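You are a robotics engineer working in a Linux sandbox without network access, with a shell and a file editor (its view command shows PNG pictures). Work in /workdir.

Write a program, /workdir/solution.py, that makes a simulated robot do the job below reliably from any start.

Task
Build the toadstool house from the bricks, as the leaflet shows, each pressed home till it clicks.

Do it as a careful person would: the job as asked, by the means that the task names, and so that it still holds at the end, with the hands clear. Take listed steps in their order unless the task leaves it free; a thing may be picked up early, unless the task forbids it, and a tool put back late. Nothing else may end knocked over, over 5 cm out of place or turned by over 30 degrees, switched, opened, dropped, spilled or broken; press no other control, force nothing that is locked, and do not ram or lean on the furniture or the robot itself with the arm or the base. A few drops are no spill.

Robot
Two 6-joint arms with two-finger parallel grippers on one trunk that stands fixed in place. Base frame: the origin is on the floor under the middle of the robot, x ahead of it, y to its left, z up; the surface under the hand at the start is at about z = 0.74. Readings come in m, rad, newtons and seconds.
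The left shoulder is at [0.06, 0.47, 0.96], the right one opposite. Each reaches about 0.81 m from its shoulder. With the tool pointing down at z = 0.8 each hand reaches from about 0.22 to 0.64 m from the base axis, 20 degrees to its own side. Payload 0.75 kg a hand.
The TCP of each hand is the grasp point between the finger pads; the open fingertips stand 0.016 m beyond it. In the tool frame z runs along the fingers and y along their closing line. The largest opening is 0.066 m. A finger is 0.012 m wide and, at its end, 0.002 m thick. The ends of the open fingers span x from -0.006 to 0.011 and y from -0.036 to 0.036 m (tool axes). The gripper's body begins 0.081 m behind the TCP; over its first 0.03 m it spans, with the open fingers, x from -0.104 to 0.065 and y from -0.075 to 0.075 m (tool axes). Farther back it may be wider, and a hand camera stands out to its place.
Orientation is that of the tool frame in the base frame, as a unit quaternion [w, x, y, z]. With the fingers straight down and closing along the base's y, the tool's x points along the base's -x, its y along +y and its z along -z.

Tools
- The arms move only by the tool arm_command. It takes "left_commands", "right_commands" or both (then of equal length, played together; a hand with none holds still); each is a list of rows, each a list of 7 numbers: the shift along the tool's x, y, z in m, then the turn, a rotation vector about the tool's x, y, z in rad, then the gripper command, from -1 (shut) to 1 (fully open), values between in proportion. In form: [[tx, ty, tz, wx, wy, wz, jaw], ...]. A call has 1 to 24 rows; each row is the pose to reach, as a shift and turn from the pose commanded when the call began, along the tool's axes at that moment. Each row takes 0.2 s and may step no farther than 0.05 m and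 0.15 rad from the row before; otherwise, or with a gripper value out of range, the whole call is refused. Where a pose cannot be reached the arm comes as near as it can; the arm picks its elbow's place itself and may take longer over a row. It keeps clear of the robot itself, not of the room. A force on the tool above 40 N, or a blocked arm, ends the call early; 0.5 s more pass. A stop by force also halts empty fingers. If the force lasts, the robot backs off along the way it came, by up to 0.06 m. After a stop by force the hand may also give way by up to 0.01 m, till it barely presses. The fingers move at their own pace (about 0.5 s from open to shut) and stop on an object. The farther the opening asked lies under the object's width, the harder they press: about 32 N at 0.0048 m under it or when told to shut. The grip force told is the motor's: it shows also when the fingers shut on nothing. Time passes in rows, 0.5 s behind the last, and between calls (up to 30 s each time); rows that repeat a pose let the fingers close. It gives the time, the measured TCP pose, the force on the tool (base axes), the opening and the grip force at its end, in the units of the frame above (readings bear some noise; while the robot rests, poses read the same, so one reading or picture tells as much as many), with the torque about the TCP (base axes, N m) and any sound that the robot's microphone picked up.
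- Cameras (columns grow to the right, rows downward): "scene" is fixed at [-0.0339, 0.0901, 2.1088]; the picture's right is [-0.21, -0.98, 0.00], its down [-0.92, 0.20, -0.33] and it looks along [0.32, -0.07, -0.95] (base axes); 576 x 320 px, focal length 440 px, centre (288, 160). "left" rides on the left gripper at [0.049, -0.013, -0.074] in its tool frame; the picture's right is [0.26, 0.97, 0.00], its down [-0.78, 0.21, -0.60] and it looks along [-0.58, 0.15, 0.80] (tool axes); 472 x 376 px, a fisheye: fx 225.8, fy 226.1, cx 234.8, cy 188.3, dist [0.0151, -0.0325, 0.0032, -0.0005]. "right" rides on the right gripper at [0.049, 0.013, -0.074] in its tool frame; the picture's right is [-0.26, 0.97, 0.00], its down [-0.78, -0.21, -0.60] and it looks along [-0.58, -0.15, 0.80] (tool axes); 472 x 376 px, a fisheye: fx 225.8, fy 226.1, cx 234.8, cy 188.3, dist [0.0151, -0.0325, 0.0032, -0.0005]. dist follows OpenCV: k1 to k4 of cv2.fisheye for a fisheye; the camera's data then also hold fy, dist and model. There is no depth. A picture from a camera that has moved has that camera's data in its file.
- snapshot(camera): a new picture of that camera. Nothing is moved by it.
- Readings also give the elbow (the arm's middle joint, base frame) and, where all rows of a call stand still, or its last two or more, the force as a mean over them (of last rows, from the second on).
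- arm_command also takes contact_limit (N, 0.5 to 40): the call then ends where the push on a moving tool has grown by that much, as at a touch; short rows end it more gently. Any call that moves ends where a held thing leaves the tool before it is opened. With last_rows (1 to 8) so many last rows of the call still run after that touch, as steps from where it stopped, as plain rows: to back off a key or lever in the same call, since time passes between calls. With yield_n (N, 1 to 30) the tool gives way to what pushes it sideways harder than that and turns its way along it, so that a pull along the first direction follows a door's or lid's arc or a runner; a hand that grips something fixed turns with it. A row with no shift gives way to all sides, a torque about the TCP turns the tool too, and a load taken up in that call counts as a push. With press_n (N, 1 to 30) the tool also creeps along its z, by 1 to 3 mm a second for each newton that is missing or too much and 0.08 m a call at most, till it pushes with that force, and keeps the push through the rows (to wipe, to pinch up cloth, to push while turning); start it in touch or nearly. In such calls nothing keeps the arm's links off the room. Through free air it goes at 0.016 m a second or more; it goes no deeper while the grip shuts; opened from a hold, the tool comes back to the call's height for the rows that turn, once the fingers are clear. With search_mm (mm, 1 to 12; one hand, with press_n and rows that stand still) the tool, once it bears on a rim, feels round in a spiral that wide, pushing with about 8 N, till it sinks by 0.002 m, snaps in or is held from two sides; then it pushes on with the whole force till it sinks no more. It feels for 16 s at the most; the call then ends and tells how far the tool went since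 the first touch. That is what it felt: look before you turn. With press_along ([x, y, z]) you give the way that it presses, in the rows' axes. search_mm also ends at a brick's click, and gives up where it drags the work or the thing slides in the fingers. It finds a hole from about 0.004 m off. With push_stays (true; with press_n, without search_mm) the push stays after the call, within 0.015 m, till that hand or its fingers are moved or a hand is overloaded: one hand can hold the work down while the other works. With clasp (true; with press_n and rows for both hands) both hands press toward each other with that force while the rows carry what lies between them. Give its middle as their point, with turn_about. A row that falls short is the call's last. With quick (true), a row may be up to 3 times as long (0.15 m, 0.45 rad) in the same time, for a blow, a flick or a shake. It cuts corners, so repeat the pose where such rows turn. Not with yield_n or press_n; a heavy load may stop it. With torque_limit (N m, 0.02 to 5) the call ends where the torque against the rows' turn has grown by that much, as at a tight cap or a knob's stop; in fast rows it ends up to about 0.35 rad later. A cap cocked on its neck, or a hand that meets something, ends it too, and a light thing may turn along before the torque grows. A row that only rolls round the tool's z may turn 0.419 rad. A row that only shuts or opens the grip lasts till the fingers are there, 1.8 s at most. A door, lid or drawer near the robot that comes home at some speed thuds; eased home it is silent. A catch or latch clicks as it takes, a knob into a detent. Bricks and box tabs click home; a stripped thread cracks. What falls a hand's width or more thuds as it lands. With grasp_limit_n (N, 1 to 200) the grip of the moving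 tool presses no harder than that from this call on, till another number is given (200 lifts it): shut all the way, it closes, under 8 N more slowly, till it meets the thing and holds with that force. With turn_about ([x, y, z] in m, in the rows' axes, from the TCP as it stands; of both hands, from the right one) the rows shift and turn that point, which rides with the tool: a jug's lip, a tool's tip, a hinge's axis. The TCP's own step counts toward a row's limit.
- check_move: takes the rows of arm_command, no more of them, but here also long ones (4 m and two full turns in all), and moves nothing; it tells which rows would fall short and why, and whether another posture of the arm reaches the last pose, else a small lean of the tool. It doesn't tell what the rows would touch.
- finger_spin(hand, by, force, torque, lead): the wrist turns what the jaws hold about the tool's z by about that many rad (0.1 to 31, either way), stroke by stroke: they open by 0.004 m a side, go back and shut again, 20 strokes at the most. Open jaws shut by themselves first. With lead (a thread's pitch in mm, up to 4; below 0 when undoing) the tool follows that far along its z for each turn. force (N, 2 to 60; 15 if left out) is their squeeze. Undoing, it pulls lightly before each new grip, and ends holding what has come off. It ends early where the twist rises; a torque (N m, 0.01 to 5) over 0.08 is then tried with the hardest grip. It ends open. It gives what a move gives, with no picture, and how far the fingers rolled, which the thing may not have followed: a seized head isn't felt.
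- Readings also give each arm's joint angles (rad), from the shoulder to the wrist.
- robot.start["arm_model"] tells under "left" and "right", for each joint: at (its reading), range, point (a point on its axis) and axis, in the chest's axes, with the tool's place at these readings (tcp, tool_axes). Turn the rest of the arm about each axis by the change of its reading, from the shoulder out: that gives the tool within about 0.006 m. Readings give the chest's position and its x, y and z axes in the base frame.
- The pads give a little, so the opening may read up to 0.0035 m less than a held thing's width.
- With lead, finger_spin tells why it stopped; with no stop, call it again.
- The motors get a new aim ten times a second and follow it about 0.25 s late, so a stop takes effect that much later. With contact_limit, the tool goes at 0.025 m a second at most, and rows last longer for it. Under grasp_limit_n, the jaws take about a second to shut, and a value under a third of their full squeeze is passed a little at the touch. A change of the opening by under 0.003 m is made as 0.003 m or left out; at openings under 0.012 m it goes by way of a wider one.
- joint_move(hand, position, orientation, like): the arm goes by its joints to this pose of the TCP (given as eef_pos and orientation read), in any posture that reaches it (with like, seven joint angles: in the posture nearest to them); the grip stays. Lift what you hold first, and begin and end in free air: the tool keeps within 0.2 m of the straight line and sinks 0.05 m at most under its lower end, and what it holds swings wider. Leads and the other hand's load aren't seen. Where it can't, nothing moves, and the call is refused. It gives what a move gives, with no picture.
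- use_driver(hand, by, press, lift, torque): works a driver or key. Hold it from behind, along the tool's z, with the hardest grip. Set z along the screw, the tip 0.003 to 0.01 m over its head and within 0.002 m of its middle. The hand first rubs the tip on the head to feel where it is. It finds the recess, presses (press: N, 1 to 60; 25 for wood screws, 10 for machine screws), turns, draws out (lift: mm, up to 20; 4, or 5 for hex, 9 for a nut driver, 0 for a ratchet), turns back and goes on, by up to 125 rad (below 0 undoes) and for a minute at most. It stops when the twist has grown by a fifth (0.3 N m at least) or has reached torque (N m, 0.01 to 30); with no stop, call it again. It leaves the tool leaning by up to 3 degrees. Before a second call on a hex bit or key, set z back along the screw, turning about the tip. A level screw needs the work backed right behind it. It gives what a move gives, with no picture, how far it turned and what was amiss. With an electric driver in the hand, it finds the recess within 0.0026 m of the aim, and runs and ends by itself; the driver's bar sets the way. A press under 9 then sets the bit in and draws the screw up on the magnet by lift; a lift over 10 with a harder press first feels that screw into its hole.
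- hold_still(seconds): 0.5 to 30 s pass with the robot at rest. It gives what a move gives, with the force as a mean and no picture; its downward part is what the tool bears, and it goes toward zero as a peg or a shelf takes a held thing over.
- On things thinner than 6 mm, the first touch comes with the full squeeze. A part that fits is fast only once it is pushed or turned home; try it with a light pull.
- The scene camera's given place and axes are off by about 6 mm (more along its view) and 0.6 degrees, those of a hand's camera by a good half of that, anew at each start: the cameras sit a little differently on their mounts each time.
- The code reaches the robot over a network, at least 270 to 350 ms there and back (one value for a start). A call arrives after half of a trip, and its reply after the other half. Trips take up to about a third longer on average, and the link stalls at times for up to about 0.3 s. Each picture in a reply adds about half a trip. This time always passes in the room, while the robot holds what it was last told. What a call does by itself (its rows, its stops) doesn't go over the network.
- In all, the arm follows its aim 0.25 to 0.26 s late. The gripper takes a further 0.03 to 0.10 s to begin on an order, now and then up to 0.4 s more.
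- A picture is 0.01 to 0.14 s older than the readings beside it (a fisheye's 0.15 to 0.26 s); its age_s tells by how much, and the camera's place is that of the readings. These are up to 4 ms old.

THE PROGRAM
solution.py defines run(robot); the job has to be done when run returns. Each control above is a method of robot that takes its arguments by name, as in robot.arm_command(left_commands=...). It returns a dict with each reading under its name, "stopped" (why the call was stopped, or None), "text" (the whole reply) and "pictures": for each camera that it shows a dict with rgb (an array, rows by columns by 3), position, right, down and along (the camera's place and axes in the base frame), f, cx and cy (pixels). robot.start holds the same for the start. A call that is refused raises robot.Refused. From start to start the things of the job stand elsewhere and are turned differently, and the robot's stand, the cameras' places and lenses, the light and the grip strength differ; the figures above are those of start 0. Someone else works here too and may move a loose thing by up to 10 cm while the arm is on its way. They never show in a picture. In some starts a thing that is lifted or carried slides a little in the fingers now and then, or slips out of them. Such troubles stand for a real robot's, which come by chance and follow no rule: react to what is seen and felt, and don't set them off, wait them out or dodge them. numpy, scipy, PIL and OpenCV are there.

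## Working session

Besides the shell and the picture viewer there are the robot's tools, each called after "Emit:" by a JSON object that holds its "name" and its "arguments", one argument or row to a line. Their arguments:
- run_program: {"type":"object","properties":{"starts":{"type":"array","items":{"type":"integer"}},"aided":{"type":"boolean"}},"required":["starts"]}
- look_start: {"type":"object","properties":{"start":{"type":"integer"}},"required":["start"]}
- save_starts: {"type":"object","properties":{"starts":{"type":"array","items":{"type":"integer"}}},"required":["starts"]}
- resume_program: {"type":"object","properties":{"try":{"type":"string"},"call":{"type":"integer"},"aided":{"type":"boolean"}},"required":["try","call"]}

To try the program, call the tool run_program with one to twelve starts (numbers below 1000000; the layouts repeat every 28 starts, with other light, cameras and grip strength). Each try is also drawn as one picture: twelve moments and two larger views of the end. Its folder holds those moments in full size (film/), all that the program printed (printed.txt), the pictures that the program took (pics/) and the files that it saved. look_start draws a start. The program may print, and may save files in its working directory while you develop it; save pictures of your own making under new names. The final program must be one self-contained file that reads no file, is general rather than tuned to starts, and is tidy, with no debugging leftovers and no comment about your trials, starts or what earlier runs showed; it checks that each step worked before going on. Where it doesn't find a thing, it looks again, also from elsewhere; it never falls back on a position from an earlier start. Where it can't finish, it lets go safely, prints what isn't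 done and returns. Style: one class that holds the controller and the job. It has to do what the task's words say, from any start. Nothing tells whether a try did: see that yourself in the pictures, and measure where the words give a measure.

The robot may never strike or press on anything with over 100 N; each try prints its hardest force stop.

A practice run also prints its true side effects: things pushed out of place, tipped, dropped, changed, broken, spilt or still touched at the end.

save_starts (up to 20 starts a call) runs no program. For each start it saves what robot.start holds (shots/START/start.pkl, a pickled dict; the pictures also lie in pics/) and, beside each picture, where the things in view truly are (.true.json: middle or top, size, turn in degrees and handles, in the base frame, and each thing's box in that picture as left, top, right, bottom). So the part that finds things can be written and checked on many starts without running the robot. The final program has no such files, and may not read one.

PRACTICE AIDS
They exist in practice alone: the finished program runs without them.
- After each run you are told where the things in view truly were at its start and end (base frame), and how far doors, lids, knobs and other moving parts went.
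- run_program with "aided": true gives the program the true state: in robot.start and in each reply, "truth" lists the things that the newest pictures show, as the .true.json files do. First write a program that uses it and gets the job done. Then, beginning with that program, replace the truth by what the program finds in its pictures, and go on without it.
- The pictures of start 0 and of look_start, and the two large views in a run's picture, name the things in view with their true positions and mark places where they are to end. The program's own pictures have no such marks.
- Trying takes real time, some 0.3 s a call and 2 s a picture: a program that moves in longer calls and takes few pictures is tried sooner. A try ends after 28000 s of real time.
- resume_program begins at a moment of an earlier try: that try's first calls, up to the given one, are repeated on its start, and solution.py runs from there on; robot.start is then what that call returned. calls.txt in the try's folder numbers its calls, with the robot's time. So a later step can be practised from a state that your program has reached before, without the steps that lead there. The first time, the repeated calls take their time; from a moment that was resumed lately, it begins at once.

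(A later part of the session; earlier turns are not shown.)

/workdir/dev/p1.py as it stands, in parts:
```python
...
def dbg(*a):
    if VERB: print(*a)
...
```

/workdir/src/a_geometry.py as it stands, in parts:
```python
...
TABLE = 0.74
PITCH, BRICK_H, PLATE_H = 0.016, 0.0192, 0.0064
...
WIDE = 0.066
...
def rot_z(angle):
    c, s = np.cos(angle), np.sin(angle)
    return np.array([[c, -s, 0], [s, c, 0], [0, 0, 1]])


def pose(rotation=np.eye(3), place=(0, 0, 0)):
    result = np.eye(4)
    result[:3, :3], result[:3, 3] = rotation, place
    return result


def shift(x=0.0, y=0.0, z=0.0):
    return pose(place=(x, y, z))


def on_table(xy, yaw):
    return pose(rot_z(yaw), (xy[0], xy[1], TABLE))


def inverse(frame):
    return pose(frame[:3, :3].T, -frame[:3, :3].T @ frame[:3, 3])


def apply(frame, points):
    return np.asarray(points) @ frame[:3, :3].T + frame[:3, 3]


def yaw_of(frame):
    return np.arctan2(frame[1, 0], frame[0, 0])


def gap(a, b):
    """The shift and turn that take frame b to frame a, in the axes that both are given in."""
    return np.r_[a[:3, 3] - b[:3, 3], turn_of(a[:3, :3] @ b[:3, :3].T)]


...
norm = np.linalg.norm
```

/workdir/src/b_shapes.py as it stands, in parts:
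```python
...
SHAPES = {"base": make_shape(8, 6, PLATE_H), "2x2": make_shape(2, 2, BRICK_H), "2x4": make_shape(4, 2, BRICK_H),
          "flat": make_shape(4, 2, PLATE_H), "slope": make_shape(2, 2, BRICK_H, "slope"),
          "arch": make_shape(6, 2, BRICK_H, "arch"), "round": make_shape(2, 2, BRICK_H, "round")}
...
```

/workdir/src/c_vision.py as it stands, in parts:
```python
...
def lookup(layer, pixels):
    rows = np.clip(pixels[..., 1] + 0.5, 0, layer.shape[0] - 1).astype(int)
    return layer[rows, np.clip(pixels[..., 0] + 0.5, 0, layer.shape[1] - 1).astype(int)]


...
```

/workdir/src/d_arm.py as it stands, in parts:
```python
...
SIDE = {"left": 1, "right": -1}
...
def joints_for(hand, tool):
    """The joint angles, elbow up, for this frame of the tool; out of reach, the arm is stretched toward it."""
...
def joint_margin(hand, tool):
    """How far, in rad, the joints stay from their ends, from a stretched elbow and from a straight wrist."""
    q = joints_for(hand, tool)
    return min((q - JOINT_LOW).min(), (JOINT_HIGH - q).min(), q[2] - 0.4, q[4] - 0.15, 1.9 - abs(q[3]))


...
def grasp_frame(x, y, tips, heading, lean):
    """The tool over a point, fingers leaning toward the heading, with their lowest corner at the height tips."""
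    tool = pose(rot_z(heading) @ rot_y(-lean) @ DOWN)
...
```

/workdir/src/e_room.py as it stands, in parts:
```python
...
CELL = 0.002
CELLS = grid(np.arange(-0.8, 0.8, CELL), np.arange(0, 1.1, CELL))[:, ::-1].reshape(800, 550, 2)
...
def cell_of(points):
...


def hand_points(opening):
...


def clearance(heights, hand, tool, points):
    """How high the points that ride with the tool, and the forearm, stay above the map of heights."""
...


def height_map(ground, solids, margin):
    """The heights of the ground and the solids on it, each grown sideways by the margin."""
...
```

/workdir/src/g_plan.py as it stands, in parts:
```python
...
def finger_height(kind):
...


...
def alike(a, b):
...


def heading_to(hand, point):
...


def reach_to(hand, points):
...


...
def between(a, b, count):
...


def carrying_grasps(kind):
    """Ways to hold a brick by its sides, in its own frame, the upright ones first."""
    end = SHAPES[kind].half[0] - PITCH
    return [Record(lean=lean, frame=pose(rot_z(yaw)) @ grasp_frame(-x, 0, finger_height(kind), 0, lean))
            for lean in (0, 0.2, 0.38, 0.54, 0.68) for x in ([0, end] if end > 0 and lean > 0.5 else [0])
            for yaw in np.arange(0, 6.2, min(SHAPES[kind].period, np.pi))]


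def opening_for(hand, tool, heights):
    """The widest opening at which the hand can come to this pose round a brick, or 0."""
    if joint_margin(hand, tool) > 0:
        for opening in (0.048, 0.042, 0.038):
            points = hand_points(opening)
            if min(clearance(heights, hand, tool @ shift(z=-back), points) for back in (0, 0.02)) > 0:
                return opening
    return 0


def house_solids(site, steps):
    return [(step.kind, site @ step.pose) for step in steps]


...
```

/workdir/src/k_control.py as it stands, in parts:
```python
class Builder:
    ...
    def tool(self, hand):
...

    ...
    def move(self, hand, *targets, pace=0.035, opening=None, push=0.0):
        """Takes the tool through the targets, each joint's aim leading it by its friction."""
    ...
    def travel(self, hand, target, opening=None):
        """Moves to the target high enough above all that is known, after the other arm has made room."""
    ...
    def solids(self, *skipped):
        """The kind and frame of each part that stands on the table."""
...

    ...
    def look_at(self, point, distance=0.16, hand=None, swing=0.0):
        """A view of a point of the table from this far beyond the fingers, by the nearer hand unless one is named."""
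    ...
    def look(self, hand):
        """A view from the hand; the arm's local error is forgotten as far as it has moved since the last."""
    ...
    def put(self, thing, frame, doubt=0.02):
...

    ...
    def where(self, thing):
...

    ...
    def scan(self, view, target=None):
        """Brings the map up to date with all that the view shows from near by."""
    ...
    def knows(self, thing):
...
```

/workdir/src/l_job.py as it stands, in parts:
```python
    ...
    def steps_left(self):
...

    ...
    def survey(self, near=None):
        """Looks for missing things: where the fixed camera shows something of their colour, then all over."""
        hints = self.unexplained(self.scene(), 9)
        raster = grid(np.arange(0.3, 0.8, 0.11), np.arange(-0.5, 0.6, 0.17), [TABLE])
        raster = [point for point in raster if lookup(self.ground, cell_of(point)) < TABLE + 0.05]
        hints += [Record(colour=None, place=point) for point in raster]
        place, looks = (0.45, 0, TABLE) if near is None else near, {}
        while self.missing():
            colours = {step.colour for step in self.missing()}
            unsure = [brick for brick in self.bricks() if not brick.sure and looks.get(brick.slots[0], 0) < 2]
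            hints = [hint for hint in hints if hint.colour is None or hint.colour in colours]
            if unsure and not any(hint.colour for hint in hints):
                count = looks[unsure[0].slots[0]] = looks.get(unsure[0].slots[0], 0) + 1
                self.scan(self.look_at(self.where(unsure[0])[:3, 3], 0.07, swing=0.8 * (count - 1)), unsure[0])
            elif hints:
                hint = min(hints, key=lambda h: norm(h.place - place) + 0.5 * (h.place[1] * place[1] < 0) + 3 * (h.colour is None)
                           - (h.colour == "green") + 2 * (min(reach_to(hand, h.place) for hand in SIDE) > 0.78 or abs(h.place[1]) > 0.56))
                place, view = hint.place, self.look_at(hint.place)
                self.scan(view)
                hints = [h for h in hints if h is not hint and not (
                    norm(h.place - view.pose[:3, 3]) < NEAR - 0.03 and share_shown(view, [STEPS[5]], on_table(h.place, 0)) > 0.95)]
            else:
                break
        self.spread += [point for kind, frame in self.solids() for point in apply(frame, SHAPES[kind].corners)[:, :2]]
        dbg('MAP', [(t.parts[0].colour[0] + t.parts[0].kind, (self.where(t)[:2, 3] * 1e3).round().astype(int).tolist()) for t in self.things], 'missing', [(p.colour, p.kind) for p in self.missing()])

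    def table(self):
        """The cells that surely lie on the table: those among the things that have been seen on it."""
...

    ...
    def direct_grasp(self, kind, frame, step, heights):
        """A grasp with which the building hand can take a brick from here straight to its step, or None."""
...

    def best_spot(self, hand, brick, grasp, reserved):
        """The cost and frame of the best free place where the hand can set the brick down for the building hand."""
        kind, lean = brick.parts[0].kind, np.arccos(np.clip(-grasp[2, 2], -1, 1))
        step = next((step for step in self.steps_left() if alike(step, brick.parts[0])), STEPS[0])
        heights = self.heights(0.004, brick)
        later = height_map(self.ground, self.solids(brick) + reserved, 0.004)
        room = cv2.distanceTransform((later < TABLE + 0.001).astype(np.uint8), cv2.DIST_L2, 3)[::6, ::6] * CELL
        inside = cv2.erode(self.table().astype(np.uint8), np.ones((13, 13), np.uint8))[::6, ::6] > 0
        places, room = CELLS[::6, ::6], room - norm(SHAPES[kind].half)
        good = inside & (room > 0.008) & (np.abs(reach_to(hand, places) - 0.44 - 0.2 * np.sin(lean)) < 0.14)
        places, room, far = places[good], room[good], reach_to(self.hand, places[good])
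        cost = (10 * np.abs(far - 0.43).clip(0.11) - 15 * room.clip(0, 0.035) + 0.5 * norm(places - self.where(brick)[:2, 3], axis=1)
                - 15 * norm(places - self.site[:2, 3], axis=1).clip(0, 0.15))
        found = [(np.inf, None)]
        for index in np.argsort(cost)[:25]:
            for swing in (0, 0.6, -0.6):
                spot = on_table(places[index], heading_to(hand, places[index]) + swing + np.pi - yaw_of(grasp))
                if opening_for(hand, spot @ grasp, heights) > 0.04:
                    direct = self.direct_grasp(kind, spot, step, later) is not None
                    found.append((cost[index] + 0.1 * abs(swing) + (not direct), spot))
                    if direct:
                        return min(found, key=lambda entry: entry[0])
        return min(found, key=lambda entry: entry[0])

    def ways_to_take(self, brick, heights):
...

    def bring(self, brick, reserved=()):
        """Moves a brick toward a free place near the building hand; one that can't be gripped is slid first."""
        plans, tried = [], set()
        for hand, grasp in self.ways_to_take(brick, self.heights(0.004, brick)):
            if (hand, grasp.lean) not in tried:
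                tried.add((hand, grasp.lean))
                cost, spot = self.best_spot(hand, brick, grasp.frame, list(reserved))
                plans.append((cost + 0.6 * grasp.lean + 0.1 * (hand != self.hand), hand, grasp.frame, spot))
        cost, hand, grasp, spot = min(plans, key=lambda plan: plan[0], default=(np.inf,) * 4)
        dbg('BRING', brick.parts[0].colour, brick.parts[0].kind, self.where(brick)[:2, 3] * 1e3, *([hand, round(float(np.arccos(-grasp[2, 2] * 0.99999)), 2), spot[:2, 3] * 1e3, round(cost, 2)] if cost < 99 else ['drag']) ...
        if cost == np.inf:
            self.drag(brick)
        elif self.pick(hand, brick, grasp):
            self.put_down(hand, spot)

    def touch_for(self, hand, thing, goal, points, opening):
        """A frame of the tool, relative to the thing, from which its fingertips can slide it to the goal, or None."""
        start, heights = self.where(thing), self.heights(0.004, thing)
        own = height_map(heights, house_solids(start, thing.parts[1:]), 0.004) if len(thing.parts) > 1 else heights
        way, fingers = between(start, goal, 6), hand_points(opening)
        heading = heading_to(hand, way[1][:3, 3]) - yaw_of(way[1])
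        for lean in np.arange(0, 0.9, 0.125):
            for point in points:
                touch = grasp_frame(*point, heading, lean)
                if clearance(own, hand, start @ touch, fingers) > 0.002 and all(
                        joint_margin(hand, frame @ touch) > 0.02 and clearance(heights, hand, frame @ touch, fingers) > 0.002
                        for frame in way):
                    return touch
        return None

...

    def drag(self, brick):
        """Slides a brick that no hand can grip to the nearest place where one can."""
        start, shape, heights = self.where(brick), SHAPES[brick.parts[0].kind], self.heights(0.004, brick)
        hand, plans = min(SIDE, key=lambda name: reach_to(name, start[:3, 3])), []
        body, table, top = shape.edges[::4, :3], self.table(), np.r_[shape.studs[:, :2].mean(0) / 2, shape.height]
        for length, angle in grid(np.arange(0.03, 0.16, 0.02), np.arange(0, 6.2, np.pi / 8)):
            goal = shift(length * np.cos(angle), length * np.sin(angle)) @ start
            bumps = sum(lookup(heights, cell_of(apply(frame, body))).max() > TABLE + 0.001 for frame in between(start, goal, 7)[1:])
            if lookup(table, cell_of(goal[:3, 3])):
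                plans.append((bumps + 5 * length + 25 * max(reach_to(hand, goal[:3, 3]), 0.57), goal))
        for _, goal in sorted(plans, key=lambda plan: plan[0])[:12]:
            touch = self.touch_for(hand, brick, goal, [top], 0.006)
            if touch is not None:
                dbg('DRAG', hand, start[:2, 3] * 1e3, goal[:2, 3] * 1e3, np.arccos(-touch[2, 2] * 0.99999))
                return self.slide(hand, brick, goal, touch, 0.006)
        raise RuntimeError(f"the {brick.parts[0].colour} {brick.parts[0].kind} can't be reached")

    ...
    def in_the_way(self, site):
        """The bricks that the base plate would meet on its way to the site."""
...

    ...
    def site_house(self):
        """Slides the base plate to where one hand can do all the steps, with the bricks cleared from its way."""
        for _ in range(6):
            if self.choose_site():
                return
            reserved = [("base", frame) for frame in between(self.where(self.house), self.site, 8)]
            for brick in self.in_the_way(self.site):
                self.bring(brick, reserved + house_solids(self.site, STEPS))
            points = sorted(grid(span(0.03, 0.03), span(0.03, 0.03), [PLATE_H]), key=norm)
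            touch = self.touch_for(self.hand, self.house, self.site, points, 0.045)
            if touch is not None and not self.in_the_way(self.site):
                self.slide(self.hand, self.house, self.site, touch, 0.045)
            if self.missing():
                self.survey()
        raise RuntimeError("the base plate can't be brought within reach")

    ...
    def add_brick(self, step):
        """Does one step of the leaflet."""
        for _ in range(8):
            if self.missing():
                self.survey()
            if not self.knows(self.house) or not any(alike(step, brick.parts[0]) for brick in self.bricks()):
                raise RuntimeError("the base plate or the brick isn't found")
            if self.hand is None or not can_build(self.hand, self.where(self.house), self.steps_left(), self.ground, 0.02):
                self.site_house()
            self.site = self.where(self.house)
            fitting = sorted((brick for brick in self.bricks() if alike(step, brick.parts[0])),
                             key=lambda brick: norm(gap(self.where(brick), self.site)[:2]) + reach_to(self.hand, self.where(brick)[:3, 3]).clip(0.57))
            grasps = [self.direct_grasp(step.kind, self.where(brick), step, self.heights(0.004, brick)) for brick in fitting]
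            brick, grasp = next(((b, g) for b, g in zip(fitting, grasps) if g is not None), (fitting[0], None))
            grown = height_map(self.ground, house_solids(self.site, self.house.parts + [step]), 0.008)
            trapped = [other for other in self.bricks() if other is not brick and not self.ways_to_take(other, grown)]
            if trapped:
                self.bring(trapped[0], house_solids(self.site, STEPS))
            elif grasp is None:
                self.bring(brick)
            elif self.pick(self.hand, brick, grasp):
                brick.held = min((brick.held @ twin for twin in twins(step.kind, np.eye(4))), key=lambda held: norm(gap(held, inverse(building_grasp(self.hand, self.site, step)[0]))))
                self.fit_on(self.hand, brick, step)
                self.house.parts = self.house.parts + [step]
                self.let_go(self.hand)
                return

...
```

```bash
cd /workdir && python - <<'E'
s=open('src/l_job.py').read()
a=s.index("    def touch_for"); b=s.index("    def drag(")
s=s[:a]+'''    def sliding_touches(self, hand, thing, goal, point, opening):
        """How the tool stands to the thing while its fingertips slide it to the goal by this point, or None."""
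        frames, heights, fingers = between(self.where(thing), goal, 5), self.heights(0.004, thing), hand_points(opening)
        heading, touches = heading_to(hand, frames[2][:3, 3]) - yaw_of(frames[2]), []
        for frame in frames:
            own = height_map(heights, house_solids(frame, thing.parts[1:]), 0.004) if thing.parts[1:] else heights
            touches += [touch for lean in np.arange(0, 0.9, 0.0625) for touch in [grasp_frame(*point, heading, lean)]
                        if joint_margin(hand, frame @ touch) > 0.05 and clearance(own, hand, frame @ touch, fingers) > 0.002][:1]
        return touches if len(touches) == len(frames) else None

    def slide(self, hand, thing, goal, touches, opening):
        """Rests the fingertips on the thing and draws it over the table to the goal."""
        expected = self.where(thing)
        self.travel(hand, expected @ touches[0] @ shift(z=-0.06), WIDE)
        self.scan(self.look(hand), thing)
        change = gap(self.where(thing), expected)
        if self.knows(thing) and norm(change[:2]) < 0.012 and abs(change[5]) < 0.2:
            way = np.array(between(self.where(thing), goal, len(touches))) @ touches
            self.move(hand, shift(z=0.015) @ way[0], opening=opening)
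            self.move(hand, way[0], pace=0.008, push=4)
            dbg('touch', gap(self.tool(hand), way[0]) * U, self.reading[hand + '_wrist_force'])
            self.move(hand, *way[1:], pace=0.01, push=4)
            dbg('slid', gap(self.tool(hand), way[-1]) * U, self.reading[hand + '_wrist_force'])
            self.put(thing, self.tool(hand) @ inverse(touches[-1]), 0.012)
            self.move(hand, shift(z=0.03) @ self.tool(hand), pace=0.015)
            self.scan(self.look_at(self.where(thing)[:3, 3], 0.13, hand), thing)
            dbg('after', gap(self.where(thing), goal) * U)

'''+s[b:]
s=s.replace('''            touch = self.touch_for(hand, brick, goal, [top], 0.006)
            if touch is not None:
                dbg('DRAG', hand, start[:2, 3] * 1e3, goal[:2, 3] * 1e3, np.arccos(-touch[2, 2] * 0.99999))
                return self.slide(hand, brick, goal, touch, 0.006)''','''            touches = self.sliding_touches(hand, brick, goal, top, 0.014)
            if touches:
                dbg('DRAG', hand, start[:2, 3] * 1e3, goal[:2, 3] * 1e3, np.arccos(-touches[0][2, 2] * 0.99999))
                return self.slide(hand, brick, goal, touches, 0.014)''')
s=s.replace('''            touch = self.touch_for(self.hand, self.house, self.site, points, 0.045)
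            if touch is not None and not self.in_the_way(self.site):
                self.slide(self.hand, self.house, self.site, touch, 0.045)
''','''            touches = next(filter(None, (self.sliding_touches(self.hand, self.house, self.site, point, 0.045) for point in points)), None)
            if touches and not self.in_the_way(self.site):
                self.slide(self.hand, self.house, self.site, touches, 0.045)
''')
open('src/l_job.py','w').write(s)
E
export OMP_NUM_THREADS=1 OPENBLAS_NUM_THREADS=1; python dev/p1.py $(seq 0 13) > /tmp/a.txt 2>&1 & python dev/p1.py $(seq 14 27) > /tmp/b.txt 2>&1; wait; cat /tmp/a.txt /tmp/b.txt | cut -c1-200
```

```text
0 ok right [ 440. -100.] r 0.53 relay/drag/slide [10, 0, 1] 0.11 t 4
1 ok right [ 400. -120.] r 0.49 relay/drag/slide [10, 1, 1] 0.05 t 4
2 ok left [460. 180.] r 0.49 relay/drag/slide [8, 1, 1] 0.19 t 4
3 ok left [480. 200.] r 0.50 relay/drag/slide [8, 0, 1] 0.18 t 4
4 ok left [460. 120.] r 0.53 relay/drag/slide [8, 0, 1] 0.07 t 3
5 ok left [414.  56.] r 0.54 relay/drag/slide [10, 0, 0] 0.00 t 3
6 ok right [ 420. -100.] r 0.52 relay/drag/slide [8, 0, 1] 0.16 t 4
7 ok left [460. 120.] r 0.53 relay/drag/slide [10, 3, 1] 0.05 t 4
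8 ok right [ 400. -100.] r 0.50 relay/drag/slide [15, 0, 1] 0.07 t 5
9 ok left [420.  80.] r 0.53 relay/drag/slide [9, 0, 1] 0.04 t 4
10 ok left [397. 103.] r 0.50 relay/drag/slide [10, 0, 0] 0.00 t 3
11 ok left [420. 180.] r 0.46 relay/drag/slide [10, 0, 1] 0.18 t 4
12 ok left [440. 160.] r 0.49 relay/drag/slide [12, 0, 1] 0.16 t 4
13 ok left [520. 300.] r 0.49 relay/drag/slide [8, 0, 1] 0.24 t 4
14 ok left [460. 120.] r 0.53 relay/drag/slide [10, 0, 1] 0.09 t 4
15 ok left [380. 200.] r 0.42 relay/drag/slide [9, 0, 1] 0.22 t 5
16 ok left [340.  20.] r 0.53 relay/drag/slide [9, 0, 1] 0.14 t 5
17 ok right [ 500. -200.] r 0.52 relay/drag/slide [10, 0, 1] 0.18 t 5
18 loop arch right [ 480. -140.] r 0.53 relay/drag/slide [30, 2, 1] 0.15 t 9
19 ok right [ 440. -120.] r 0.52 relay/drag/slide [12, 0, 1] 0.06 t 4
20 ok left [396. 280.] r 0.39 relay/drag/slide [9, 0, 0] 0.00 t 3
21 ok left [540. 240.] r 0.53 relay/drag/slide [11, 1, 1] 0.15 t 4
22 ok left [420.  80.] r 0.53 relay/drag/slide [9, 0, 1] 0.11 t 4
23 ok left [440. 180.] r 0.48 relay/drag/slide [5, 0, 1] 0.24 t 4
24 loop arch left [560. 280.] r 0.53 relay/drag/slide [34, 2, 1] 0.24 t 10
25 ok right [ 480. -140.] r 0.53 relay/drag/slide [10, 0, 1] 0.08 t 4
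26 ok left [435.  72.] r 0.55 relay/drag/slide [10, 1, 0] 0.00 t 4
27 ok left [400.  60.] r 0.53 relay/drag/slide [8, 0, 1] 0.12 t 4
```

```bash
cd /workdir && export OMP_NUM_THREADS=1 OPENBLAS_NUM_THREADS=1; python dev/p1.py 18 2>&1 | cut -c1-200 | head -24;  python dev/p1.py 24 2>&1 | cut -c1-200 | sed -n 12,30p
```

```text
STEP white 2x2
SITE right [ 629. -137.  740.] [  0.   0. -86.] [ 480. -140.  740.] [  0.    0.  -66.2] 21.8 False
BRING white arch [ 446. -124.] right 0.0 [360. -44.] -1.24
BRING red slope [530. -64.] right 0.2 [420. -56.] 0.65
SITE right [ 480. -140.  740.] [  0.    0.  -66.2] [ 480. -140.  740.] [  0.    0.  -66.2] 14.6 True
BRING red 2x4 [601.  24.] drag
DRAG left [601.  24.] [551.5  73.5] 0.6250138601796238
BRING red flat [630. 134.] drag
DRAG left [630. 134.] [603.2 198.7] 0.3750254039689691
STEP white 2x2
BRING white 2x2 [532.  13.] right 0.54 [ 588. -200.] -0.05
STEP yellow 2x2
BRING yellow 2x2 [360. 100.] right 0.38 [ 588. -200.] -0.07
STEP yellow 2x2
BRING yellow 2x2 [477. 290.] left 0.0 [360.  88.] 0.67
BRING yellow 2x2 [360.  88.] right 0.2 [ 588. -200.] -0.18
STEP white arch
BRING red slope [420. -56.] right 0.0 [420. -56.] 0.48
BRING red slope [420. -56.] right 0.0 [420. -56.] 0.48
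BRING red slope [420. -56.] right 0.0 [420. -56.] 0.48
BRING red slope [420. -56.] right 0.0 [420. -56.] 0.48
BRING red slope [420. -56.] right 0.0 [420. -56.] 0.48
BRING red slope [420. -56.] right 0.0 [420. -56.] 0.48
BRING red slope [420. -56.] right 0.0 [420. -56.] 0.48
BRING white 2x2 [ 497.9 -117.7] right 0.0 [396. -68.] 0.54
BRING white 2x2 [396. -68.] left 0.2 [540. 136.] -0.83
STEP yellow 2x2
BRING red 2x2 [736. 328.] left 0.68 [540. 136.] -0.47
BRING yellow 2x2 [672. 158.] left 0.68 [528.  52.] 0.7
BRING yellow 2x2 [528.  52.] left 0.2 [468. 280.] -0.28
STEP yellow 2x2
BRING yellow 2x2 [468. -59.] right 0.0 [396. -68.] 0.46
BRING yellow 2x2 [396. -68.] left 0.2 [468. 280.] -0.22
STEP white arch
BRING white arch [ 564. -187.] right 0.54 [420. -92.] 1.17
BRING white arch [420. -92.] right 0.0 [420. -92.] 0.7
BRING white arch [420. -92.] right 0.0 [420. -92.] 0.7
BRING white arch [420. -92.] right 0.0 [420. -92.] 0.7
BRING white arch [420. -92.] right 0.0 [420. -92.] 0.7
BRING white arch [420. -92.] right 0.0 [420. -92.] 0.7
BRING white arch [420. -92.] right 0.0 [420. -92.] 0.7
BRING white arch [420. -92.] right 0.0 [420. -92.] 0.7
STEP white arch
```

```bash
cd /workdir && python - <<'E'
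s=open('src/l_job.py').read()
a=s.index("    def best_spot"); b=s.index("    def bring(")
s=s[:a]+'''    def carries_after(self, brick, spot, heights):
        """How often a brick at this spot must yet be set down before it can be built in."""
        kind = brick.parts[0].kind
        step = next((step for step in self.steps_left() if alike(step, brick.parts[0])), None)
        if step is None or self.direct_grasp(kind, spot, step, heights) is not None:
            return 0
        for count, hand in enumerate(sorted(SIDE, key=lambda name: name != self.hand), 1):
            if any(ways_to_take(hand, kind, spot, heights)):
                return count
        return np.inf

    def best_spot(self, hand, brick, grasp, reserved):
        """The cost and frame of the best free place where the hand can set the brick down for the building hand."""
        shape, lean = SHAPES[brick.parts[0].kind], np.hypot(*grasp[:2, 2])
        heights, later = self.heights(0.004, brick), height_map(self.ground, self.solids(brick) + reserved, 0.004)
        room = cv2.distanceTransform((later < TABLE + 0.001).astype(np.uint8), cv2.DIST_L2, 3)[::6, ::6] * CELL
        inside = cv2.erode(self.table().astype(np.uint8), np.ones((11, 11), np.uint8))[::6, ::6] > 0
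        good = inside & (room > PITCH + 0.012) & (np.abs(reach_to(hand, CELLS[::6, ::6]) - 0.44 - 0.2 * lean) < 0.14)
        places, room = CELLS[::6, ::6][good], room[good] - norm(shape.half)
        costs = (10 * (np.abs(reach_to(self.hand, places) - 0.43) - 0.11).clip(0) + 15 * (0.035 - room).clip(0)
                 + 15 * (0.15 - norm(places - self.site[:2, 3], axis=1)).clip(0)
                 + 0.5 * norm(places - self.where(brick)[:2, 3], axis=1))
        best = (np.inf, None)
        for _ in range(min(30, len(costs))):
            cost, place = costs.min(), places[costs.argmin()]
            costs[norm(places - place, axis=1) < 0.02] = np.inf
            for swing in (0, 0.5, -0.5, 1.0, -1.0, 1.5):
                spot = on_table(place, heading_to(hand, place) + swing + np.pi - yaw_of(grasp))
                if (cost + 0.1 * abs(swing) < best[0] and lookup(later, cell_of(apply(spot, shape.ring))).max() < TABLE + 0.001
                        and opening_for(hand, spot @ grasp, heights) > 0.04):
                    total = cost + 0.1 * abs(swing) + 1.2 * self.carries_after(brick, spot, later)
                    best = min(best, (total, spot), key=lambda entry: entry[0])
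        return best

'''+s[b:]
s=s.replace('''        plans, tried = [], set()
        for hand, grasp in self.ways_to_take(brick, self.heights(0.004, brick)):
            if (hand, grasp.lean) not in tried:
                tried.add((hand, grasp.lean))
                cost''','''        plans, heights = [], self.heights(0.004, brick)
        for hand in SIDE:
            grasps = list(ways_to_take(hand, brick.parts[0].kind, self.where(brick), heights))
            grasps.sort(key=lambda grasp: -abs(joints_for(hand, self.where(brick) @ grasp.frame)[5]))
            for grasp in {grasp.lean: grasp for grasp in grasps}.values():
                cost''')
s=s.replace("and not self.ways_to_take(other, grown)]","and not any(\n                any(ways_to_take(hand, other.parts[0].kind, self.where(other), grown)) for hand in SIDE)]")
open('src/l_job.py','w').write(s)
s=open('src/g_plan.py').read()
a=s.index("def carrying_grasps"); b=s.index("def opening_for")
s=s[:a]+s[b:]
s=s.replace("def house_solids",'''def ways_to_take(hand, kind, frame, heights):
    """The grasps, in the brick's frame, by which the hand can take it by its sides, the upright ones first."""
    shape, far = SHAPES[kind], reach_to(hand, frame[:3, 3])
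    for lean in (0, 0.2, 0.38, 0.54, 0.68):
        for x in {0, (PITCH - shape.half[0]).round(3) * (lean > 0.5)}:
            for yaw in np.arange(0, 6.2, min(shape.period, np.pi)) if far + x < 0.61 + 0.2 * lean else ():
                grasp = pose(rot_z(yaw)) @ grasp_frame(x, 0, finger_height(kind), 0, lean)
                if opening_for(hand, frame @ grasp, heights):
                    yield Record(lean=lean, frame=grasp)


def house_solids''')
open('src/g_plan.py','w').write(s)
E
export OMP_NUM_THREADS=1 OPENBLAS_NUM_THREADS=1; python dev/p1.py $(seq 0 13) > /tmp/a.txt 2>&1 & python dev/p1.py $(seq 14 27) > /tmp/b.txt 2>&1; wait; cat /tmp/a.txt /tmp/b.txt | cut -c1-200 | awk '{printf "%s | ", $0} NR%2==0 {print ""}' | sed 's/relay.drag.slide//g'
```

```text
0 ok right [ 440. -100.] r 0.53  [10, 0, 1] 0.11 t 3 | 1 ok right [ 400. -120.] r 0.49  [10, 1, 1] 0.05 t 4 | 
2 ok left [460. 180.] r 0.49  [8, 1, 1] 0.19 t 3 | 3 ok left [480. 200.] r 0.50  [8, 0, 1] 0.18 t 3 | 
4 ok left [460. 120.] r 0.53  [8, 0, 1] 0.07 t 3 | 5 ok left [414.  56.] r 0.54  [10, 0, 0] 0.00 t 2 | 
6 ok right [ 420. -100.] r 0.52  [8, 0, 1] 0.16 t 3 | 7 ok left [460. 120.] r 0.53  [10, 3, 1] 0.05 t 3 | 
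8 ok right [ 400. -100.] r 0.50  [15, 0, 1] 0.07 t 4 | 9 ok left [420.  80.] r 0.53  [9, 0, 1] 0.04 t 3 | 
10 ok left [397. 103.] r 0.50  [10, 0, 0] 0.00 t 3 | 11 ok left [420. 180.] r 0.46  [10, 0, 1] 0.18 t 3 | 
12 ok left [440. 160.] r 0.49  [12, 0, 1] 0.16 t 3 | 13 ok left [520. 300.] r 0.49  [8, 0, 1] 0.24 t 3 | 
14 ok left [460. 120.] r 0.53  [10, 0, 1] 0.09 t 4 | 15 ok left [380. 200.] r 0.42  [9, 0, 1] 0.22 t 4 | 
16 ok left [340.  20.] r 0.53  [9, 0, 1] 0.14 t 4 | 17 ok right [ 500. -200.] r 0.52  [10, 0, 1] 0.18 t 4 | 
18 ok right [ 480. -140.] r 0.53  [17, 2, 1] 0.15 t 5 | 19 ok right [ 440. -120.] r 0.52  [12, 0, 1] 0.06 t 3 | 
20 ok left [396. 280.] r 0.39  [9, 0, 0] 0.00 t 2 | 21 ok left [540. 240.] r 0.53  [11, 1, 1] 0.15 t 3 | 
22 ok left [420.  80.] r 0.53  [9, 0, 1] 0.11 t 3 | 23 ok left [440. 180.] r 0.48  [5, 0, 1] 0.24 t 3 | 
24 ok left [560. 280.] r 0.53  [13, 2, 1] 0.24 t 7 | 25 ok right [ 480. -140.] r 0.53  [10, 0, 1] 0.08 t 4 | 
26 ok left [435.  72.] r 0.55  [10, 1, 0] 0.00 t 3 | 27 ok left [400.  60.] r 0.53  [8, 0, 1] 0.12 t 4 | 
```

```bash
cd /workdir && ls src dev runs && wc -l src/*.py && cat src/a_geometry.py src/b_shapes.py
```

```text
dev:
base.py
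cal14.pkl
cam.py
cls1.py
col.py
dbg.py
e1.py
e2.py
e3.py
e4.py
exp_common.py
kin.py
kp.py
layouts.pkl
lib.py
main.py
mont.py
p1.py
proto.py
s1.py
s2.py
s3.py
t1.py
t2.py
t3.py
t4.py
t5.py
t6.py
t7.py
t8.py
vis.py

runs:
003_start14
004_start0
005_start0
006_start14
007_start16
008_start16
009_start16
010_start16
010_start19
010_start22
011_start22
013_start1
013_start11
013_start12
013_start18
013_start20
013_start24
013_start3
013_start7

src:
a_geometry.py
b_shapes.py
c_vision.py
d_arm.py
e_room.py
f_find.py
g_plan.py
k_control.py
l_job.py
   79 src/a_geometry.py
   81 src/b_shapes.py
  204 src/c_vision.py
   96 src/d_arm.py
   77 src/e_room.py
   70 src/f_find.py
   92 src/g_plan.py
  358 src/k_control.py
  389 src/l_job.py
 1446 total
"""Builds the toadstool house of the leaflet from toy bricks with two arms and their cameras."""
from types import SimpleNamespace as Record

import cv2
import numpy as np
from scipy.spatial.transform import Rotation

TABLE = 0.74
PITCH, BRICK_H, PLATE_H = 0.016, 0.0192, 0.0064
STUD_H, STUD_R, HOLE_R = 0.0042, 0.0047, 0.0030
WIDE = 0.066
UP = np.array([0.0, 0.0, 1.0])
DOWN = np.diag([-1.0, 1.0, -1.0])


# ---------------------------------------------------------------- rigid motions

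def turn(vector):
    return Rotation.from_rotvec(vector).as_matrix()


def turn_of(matrix):
    return Rotation.from_matrix(matrix[:3, :3]).as_rotvec()


def rot_y(angle):
    c, s = np.cos(angle), np.sin(angle)
    return np.array([[c, 0, s], [0, 1, 0], [-s, 0, c]])


def rot_z(angle):
    c, s = np.cos(angle), np.sin(angle)
    return np.array([[c, -s, 0], [s, c, 0], [0, 0, 1]])


def pose(rotation=np.eye(3), place=(0, 0, 0)):
    result = np.eye(4)
    result[:3, :3], result[:3, 3] = rotation, place
    return result


def shift(x=0.0, y=0.0, z=0.0):
    return pose(place=(x, y, z))


def on_table(xy, yaw):
    return pose(rot_z(yaw), (xy[0], xy[1], TABLE))


def inverse(frame):
    return pose(frame[:3, :3].T, -frame[:3, :3].T @ frame[:3, 3])


def apply(frame, points):
    return np.asarray(points) @ frame[:3, :3].T + frame[:3, 3]


def yaw_of(frame):
    return np.arctan2(frame[1, 0], frame[0, 0])


def gap(a, b):
    """The shift and turn that take frame b to frame a, in the axes that both are given in."""
    return np.r_[a[:3, 3] - b[:3, 3], turn_of(a[:3, :3] @ b[:3, :3].T)]


def nudged(frame, step):
    return pose(turn(step[3:]) @ frame[:3, :3], frame[:3, 3] + step[:3])


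def grid(*axes):
    return np.stack(np.meshgrid(*axes, indexing="ij"), -1).reshape(-1, len(axes))


def span(half, step):
    return np.arange(-np.floor(half / step + 1e-6), np.floor(half / step + 1e-6) + 1) * step


norm = np.linalg.norm


# ---------------------------------------------------------------- the bricks' shapes

EDGE, STUD, HOLE = 0, 1, 2


def make_shape(columns, rows, height, form="box"):
    """A brick about the middle of its foot: convex solids, edge samples and skin samples."""
    a, b, h = columns * PITCH / 2 - 1e-4, rows * PITCH / 2 - 1e-4, height
    studs = grid(np.arange(columns) - (columns - 1) / 2, np.arange(rows) - (rows - 1) / 2, [0]) * PITCH + h * UP
    edges, solids = [], []

    def line(p, q):
        p, q = np.array(p), np.array(q)
        count = max(1, int(norm(q - p) / 0.0025))
        edges.extend(np.r_[p + (q - p) * (i + 0.5) / count, (q - p) / norm(q - p), EDGE] for i in range(count))

    def circle(centre, radius, count, role):
        for t in (np.arange(count) + 0.5) * 2 * np.pi / count:
            edges.append(np.r_[centre + radius * np.array([np.cos(t), np.sin(t), 0]), -np.sin(t), np.cos(t), 0, role])

    profile = [(-a, 0), (a, 0), (a, h), (-a, h)]
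    if form == "slope":
        profile, studs = [(-a, 0), (a, 0), (a, 0.0034), (0, h), (-a, h)], studs[studs[:, 0] < 0]
    prisms, sides = [profile], list(zip(profile, profile[1:] + profile[:1]))
    if form == "arch":
        c = a - PITCH
        prisms = [[(x0, z), (x1, z), (x1, h), (x0, h)] for x0, x1, z in ((-a, -c, 0), (c, a, 0), (-c, c, 0.0128))]
        sides = sides[1:] + [((-a, 0), (-c, 0)), ((c, 0), (a, 0))]
    if form == "round":
        t = np.arange(16) * np.pi / 8
        solids.append(np.r_[np.c_[np.cos(t), np.sin(t), 0 * t, 0 * t - 0.985 * a], [[0, 0, -1, 0], [0, 0, 1, -h]]])
        for z in (0, h):
            circle(z * UP, a, 40, EDGE)
    else:
        for (x0, z0), (x1, z1) in sides:
            for y in (-b, b):
                line((x0, y, z0), (x1, y, z1))
        for x, z in profile:
            line((x, -b, z), (x, b, z))
        for prism in prisms:
            planes = [[0, 1, 0, -b], [0, -1, 0, -b]]
            for (x0, z0), (x1, z1) in zip(prism, prism[1:] + prism[:1]):
                n = np.array([z1 - z0, x0 - x1]) / np.hypot(z1 - z0, x0 - x1)
                planes.append([n[0], 0, n[1], -n @ (x0, z0)])
            solids.append(np.array(planes))
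    for stud in studs:
        circle(stud + STUD_H * UP, STUD_R, 10, STUD)
        circle(stud + STUD_H * UP, HOLE_R, 10, HOLE)
    inner = grid(span(a - 0.002, 0.0045), span(b - 0.002, 0.0045), np.arange(0.002, h, 0.005))
    inner = inner[np.any([(inner @ s[:, :3].T + s[:, 3]).max(1) < -0.001 for s in solids], 0)]
    ring = grid(span(a + 0.006, 0.003), span(b + 0.006, 0.003), [0.002, h])
    beyond = norm(ring[:, :2], axis=1) - a if form == "round" else (np.abs(ring[:, :2]) - (a, b)).max(1)
    return Record(half=np.array([a, b]), height=h, studs=studs, solids=solids, edges=np.array(edges), inner=inner,
                  ring=ring[(beyond > 0.0015) & (beyond < 0.0055)], corners=grid([-a, a], [-b, b], [0, h + STUD_H]),
                  period={"slope": 2 * np.pi}.get(form, np.pi / 2 if columns == rows else np.pi))


SHAPES = {"base": make_shape(8, 6, PLATE_H), "2x2": make_shape(2, 2, BRICK_H), "2x4": make_shape(4, 2, BRICK_H),
          "flat": make_shape(4, 2, PLATE_H), "slope": make_shape(2, 2, BRICK_H, "slope"),
          "arch": make_shape(6, 2, BRICK_H, "arch"), "round": make_shape(2, 2, BRICK_H, "round")}


def hides(shape, frame, points, eye, through=False):
    """Which points the shape hides from the eye; with through, which sight lines meet it at all."""
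    points, eye = apply(inverse(frame), points), apply(inverse(frame), eye)
    way = eye - points
    first = -9.0 if through else 0.0
    hidden = np.zeros(len(points), bool)
    for planes in shape.solids:
        rate = way @ planes[:, :3].T
        rate[np.abs(rate) < 1e-12] = 1e-12
        t = -(points @ planes[:, :3].T + planes[:, 3] + (-0.001 if through else 0.0002)) / rate
        hidden |= np.where(rate < 0, t, first).max(1).clip(first) < np.where(rate > 0, t, 1).min(1)
    for part in (0.15, 0.55, 0.95):
        t = (shape.height + STUD_H * part - points[:, 2]) / np.where(np.abs(way[:, 2]) < 1e-9, 1e-9, way[:, 2])
        at = points[:, :2] + t[:, None] * way[:, :2]
        near = (t > first) & (t < 1) & (np.abs(at) < shape.half + 0.001).all(1)
        hidden[near] |= (norm(at[near, None] - shape.studs[:, :2], axis=2) < STUD_R + 0.0004).any(1)
    return hidden
```

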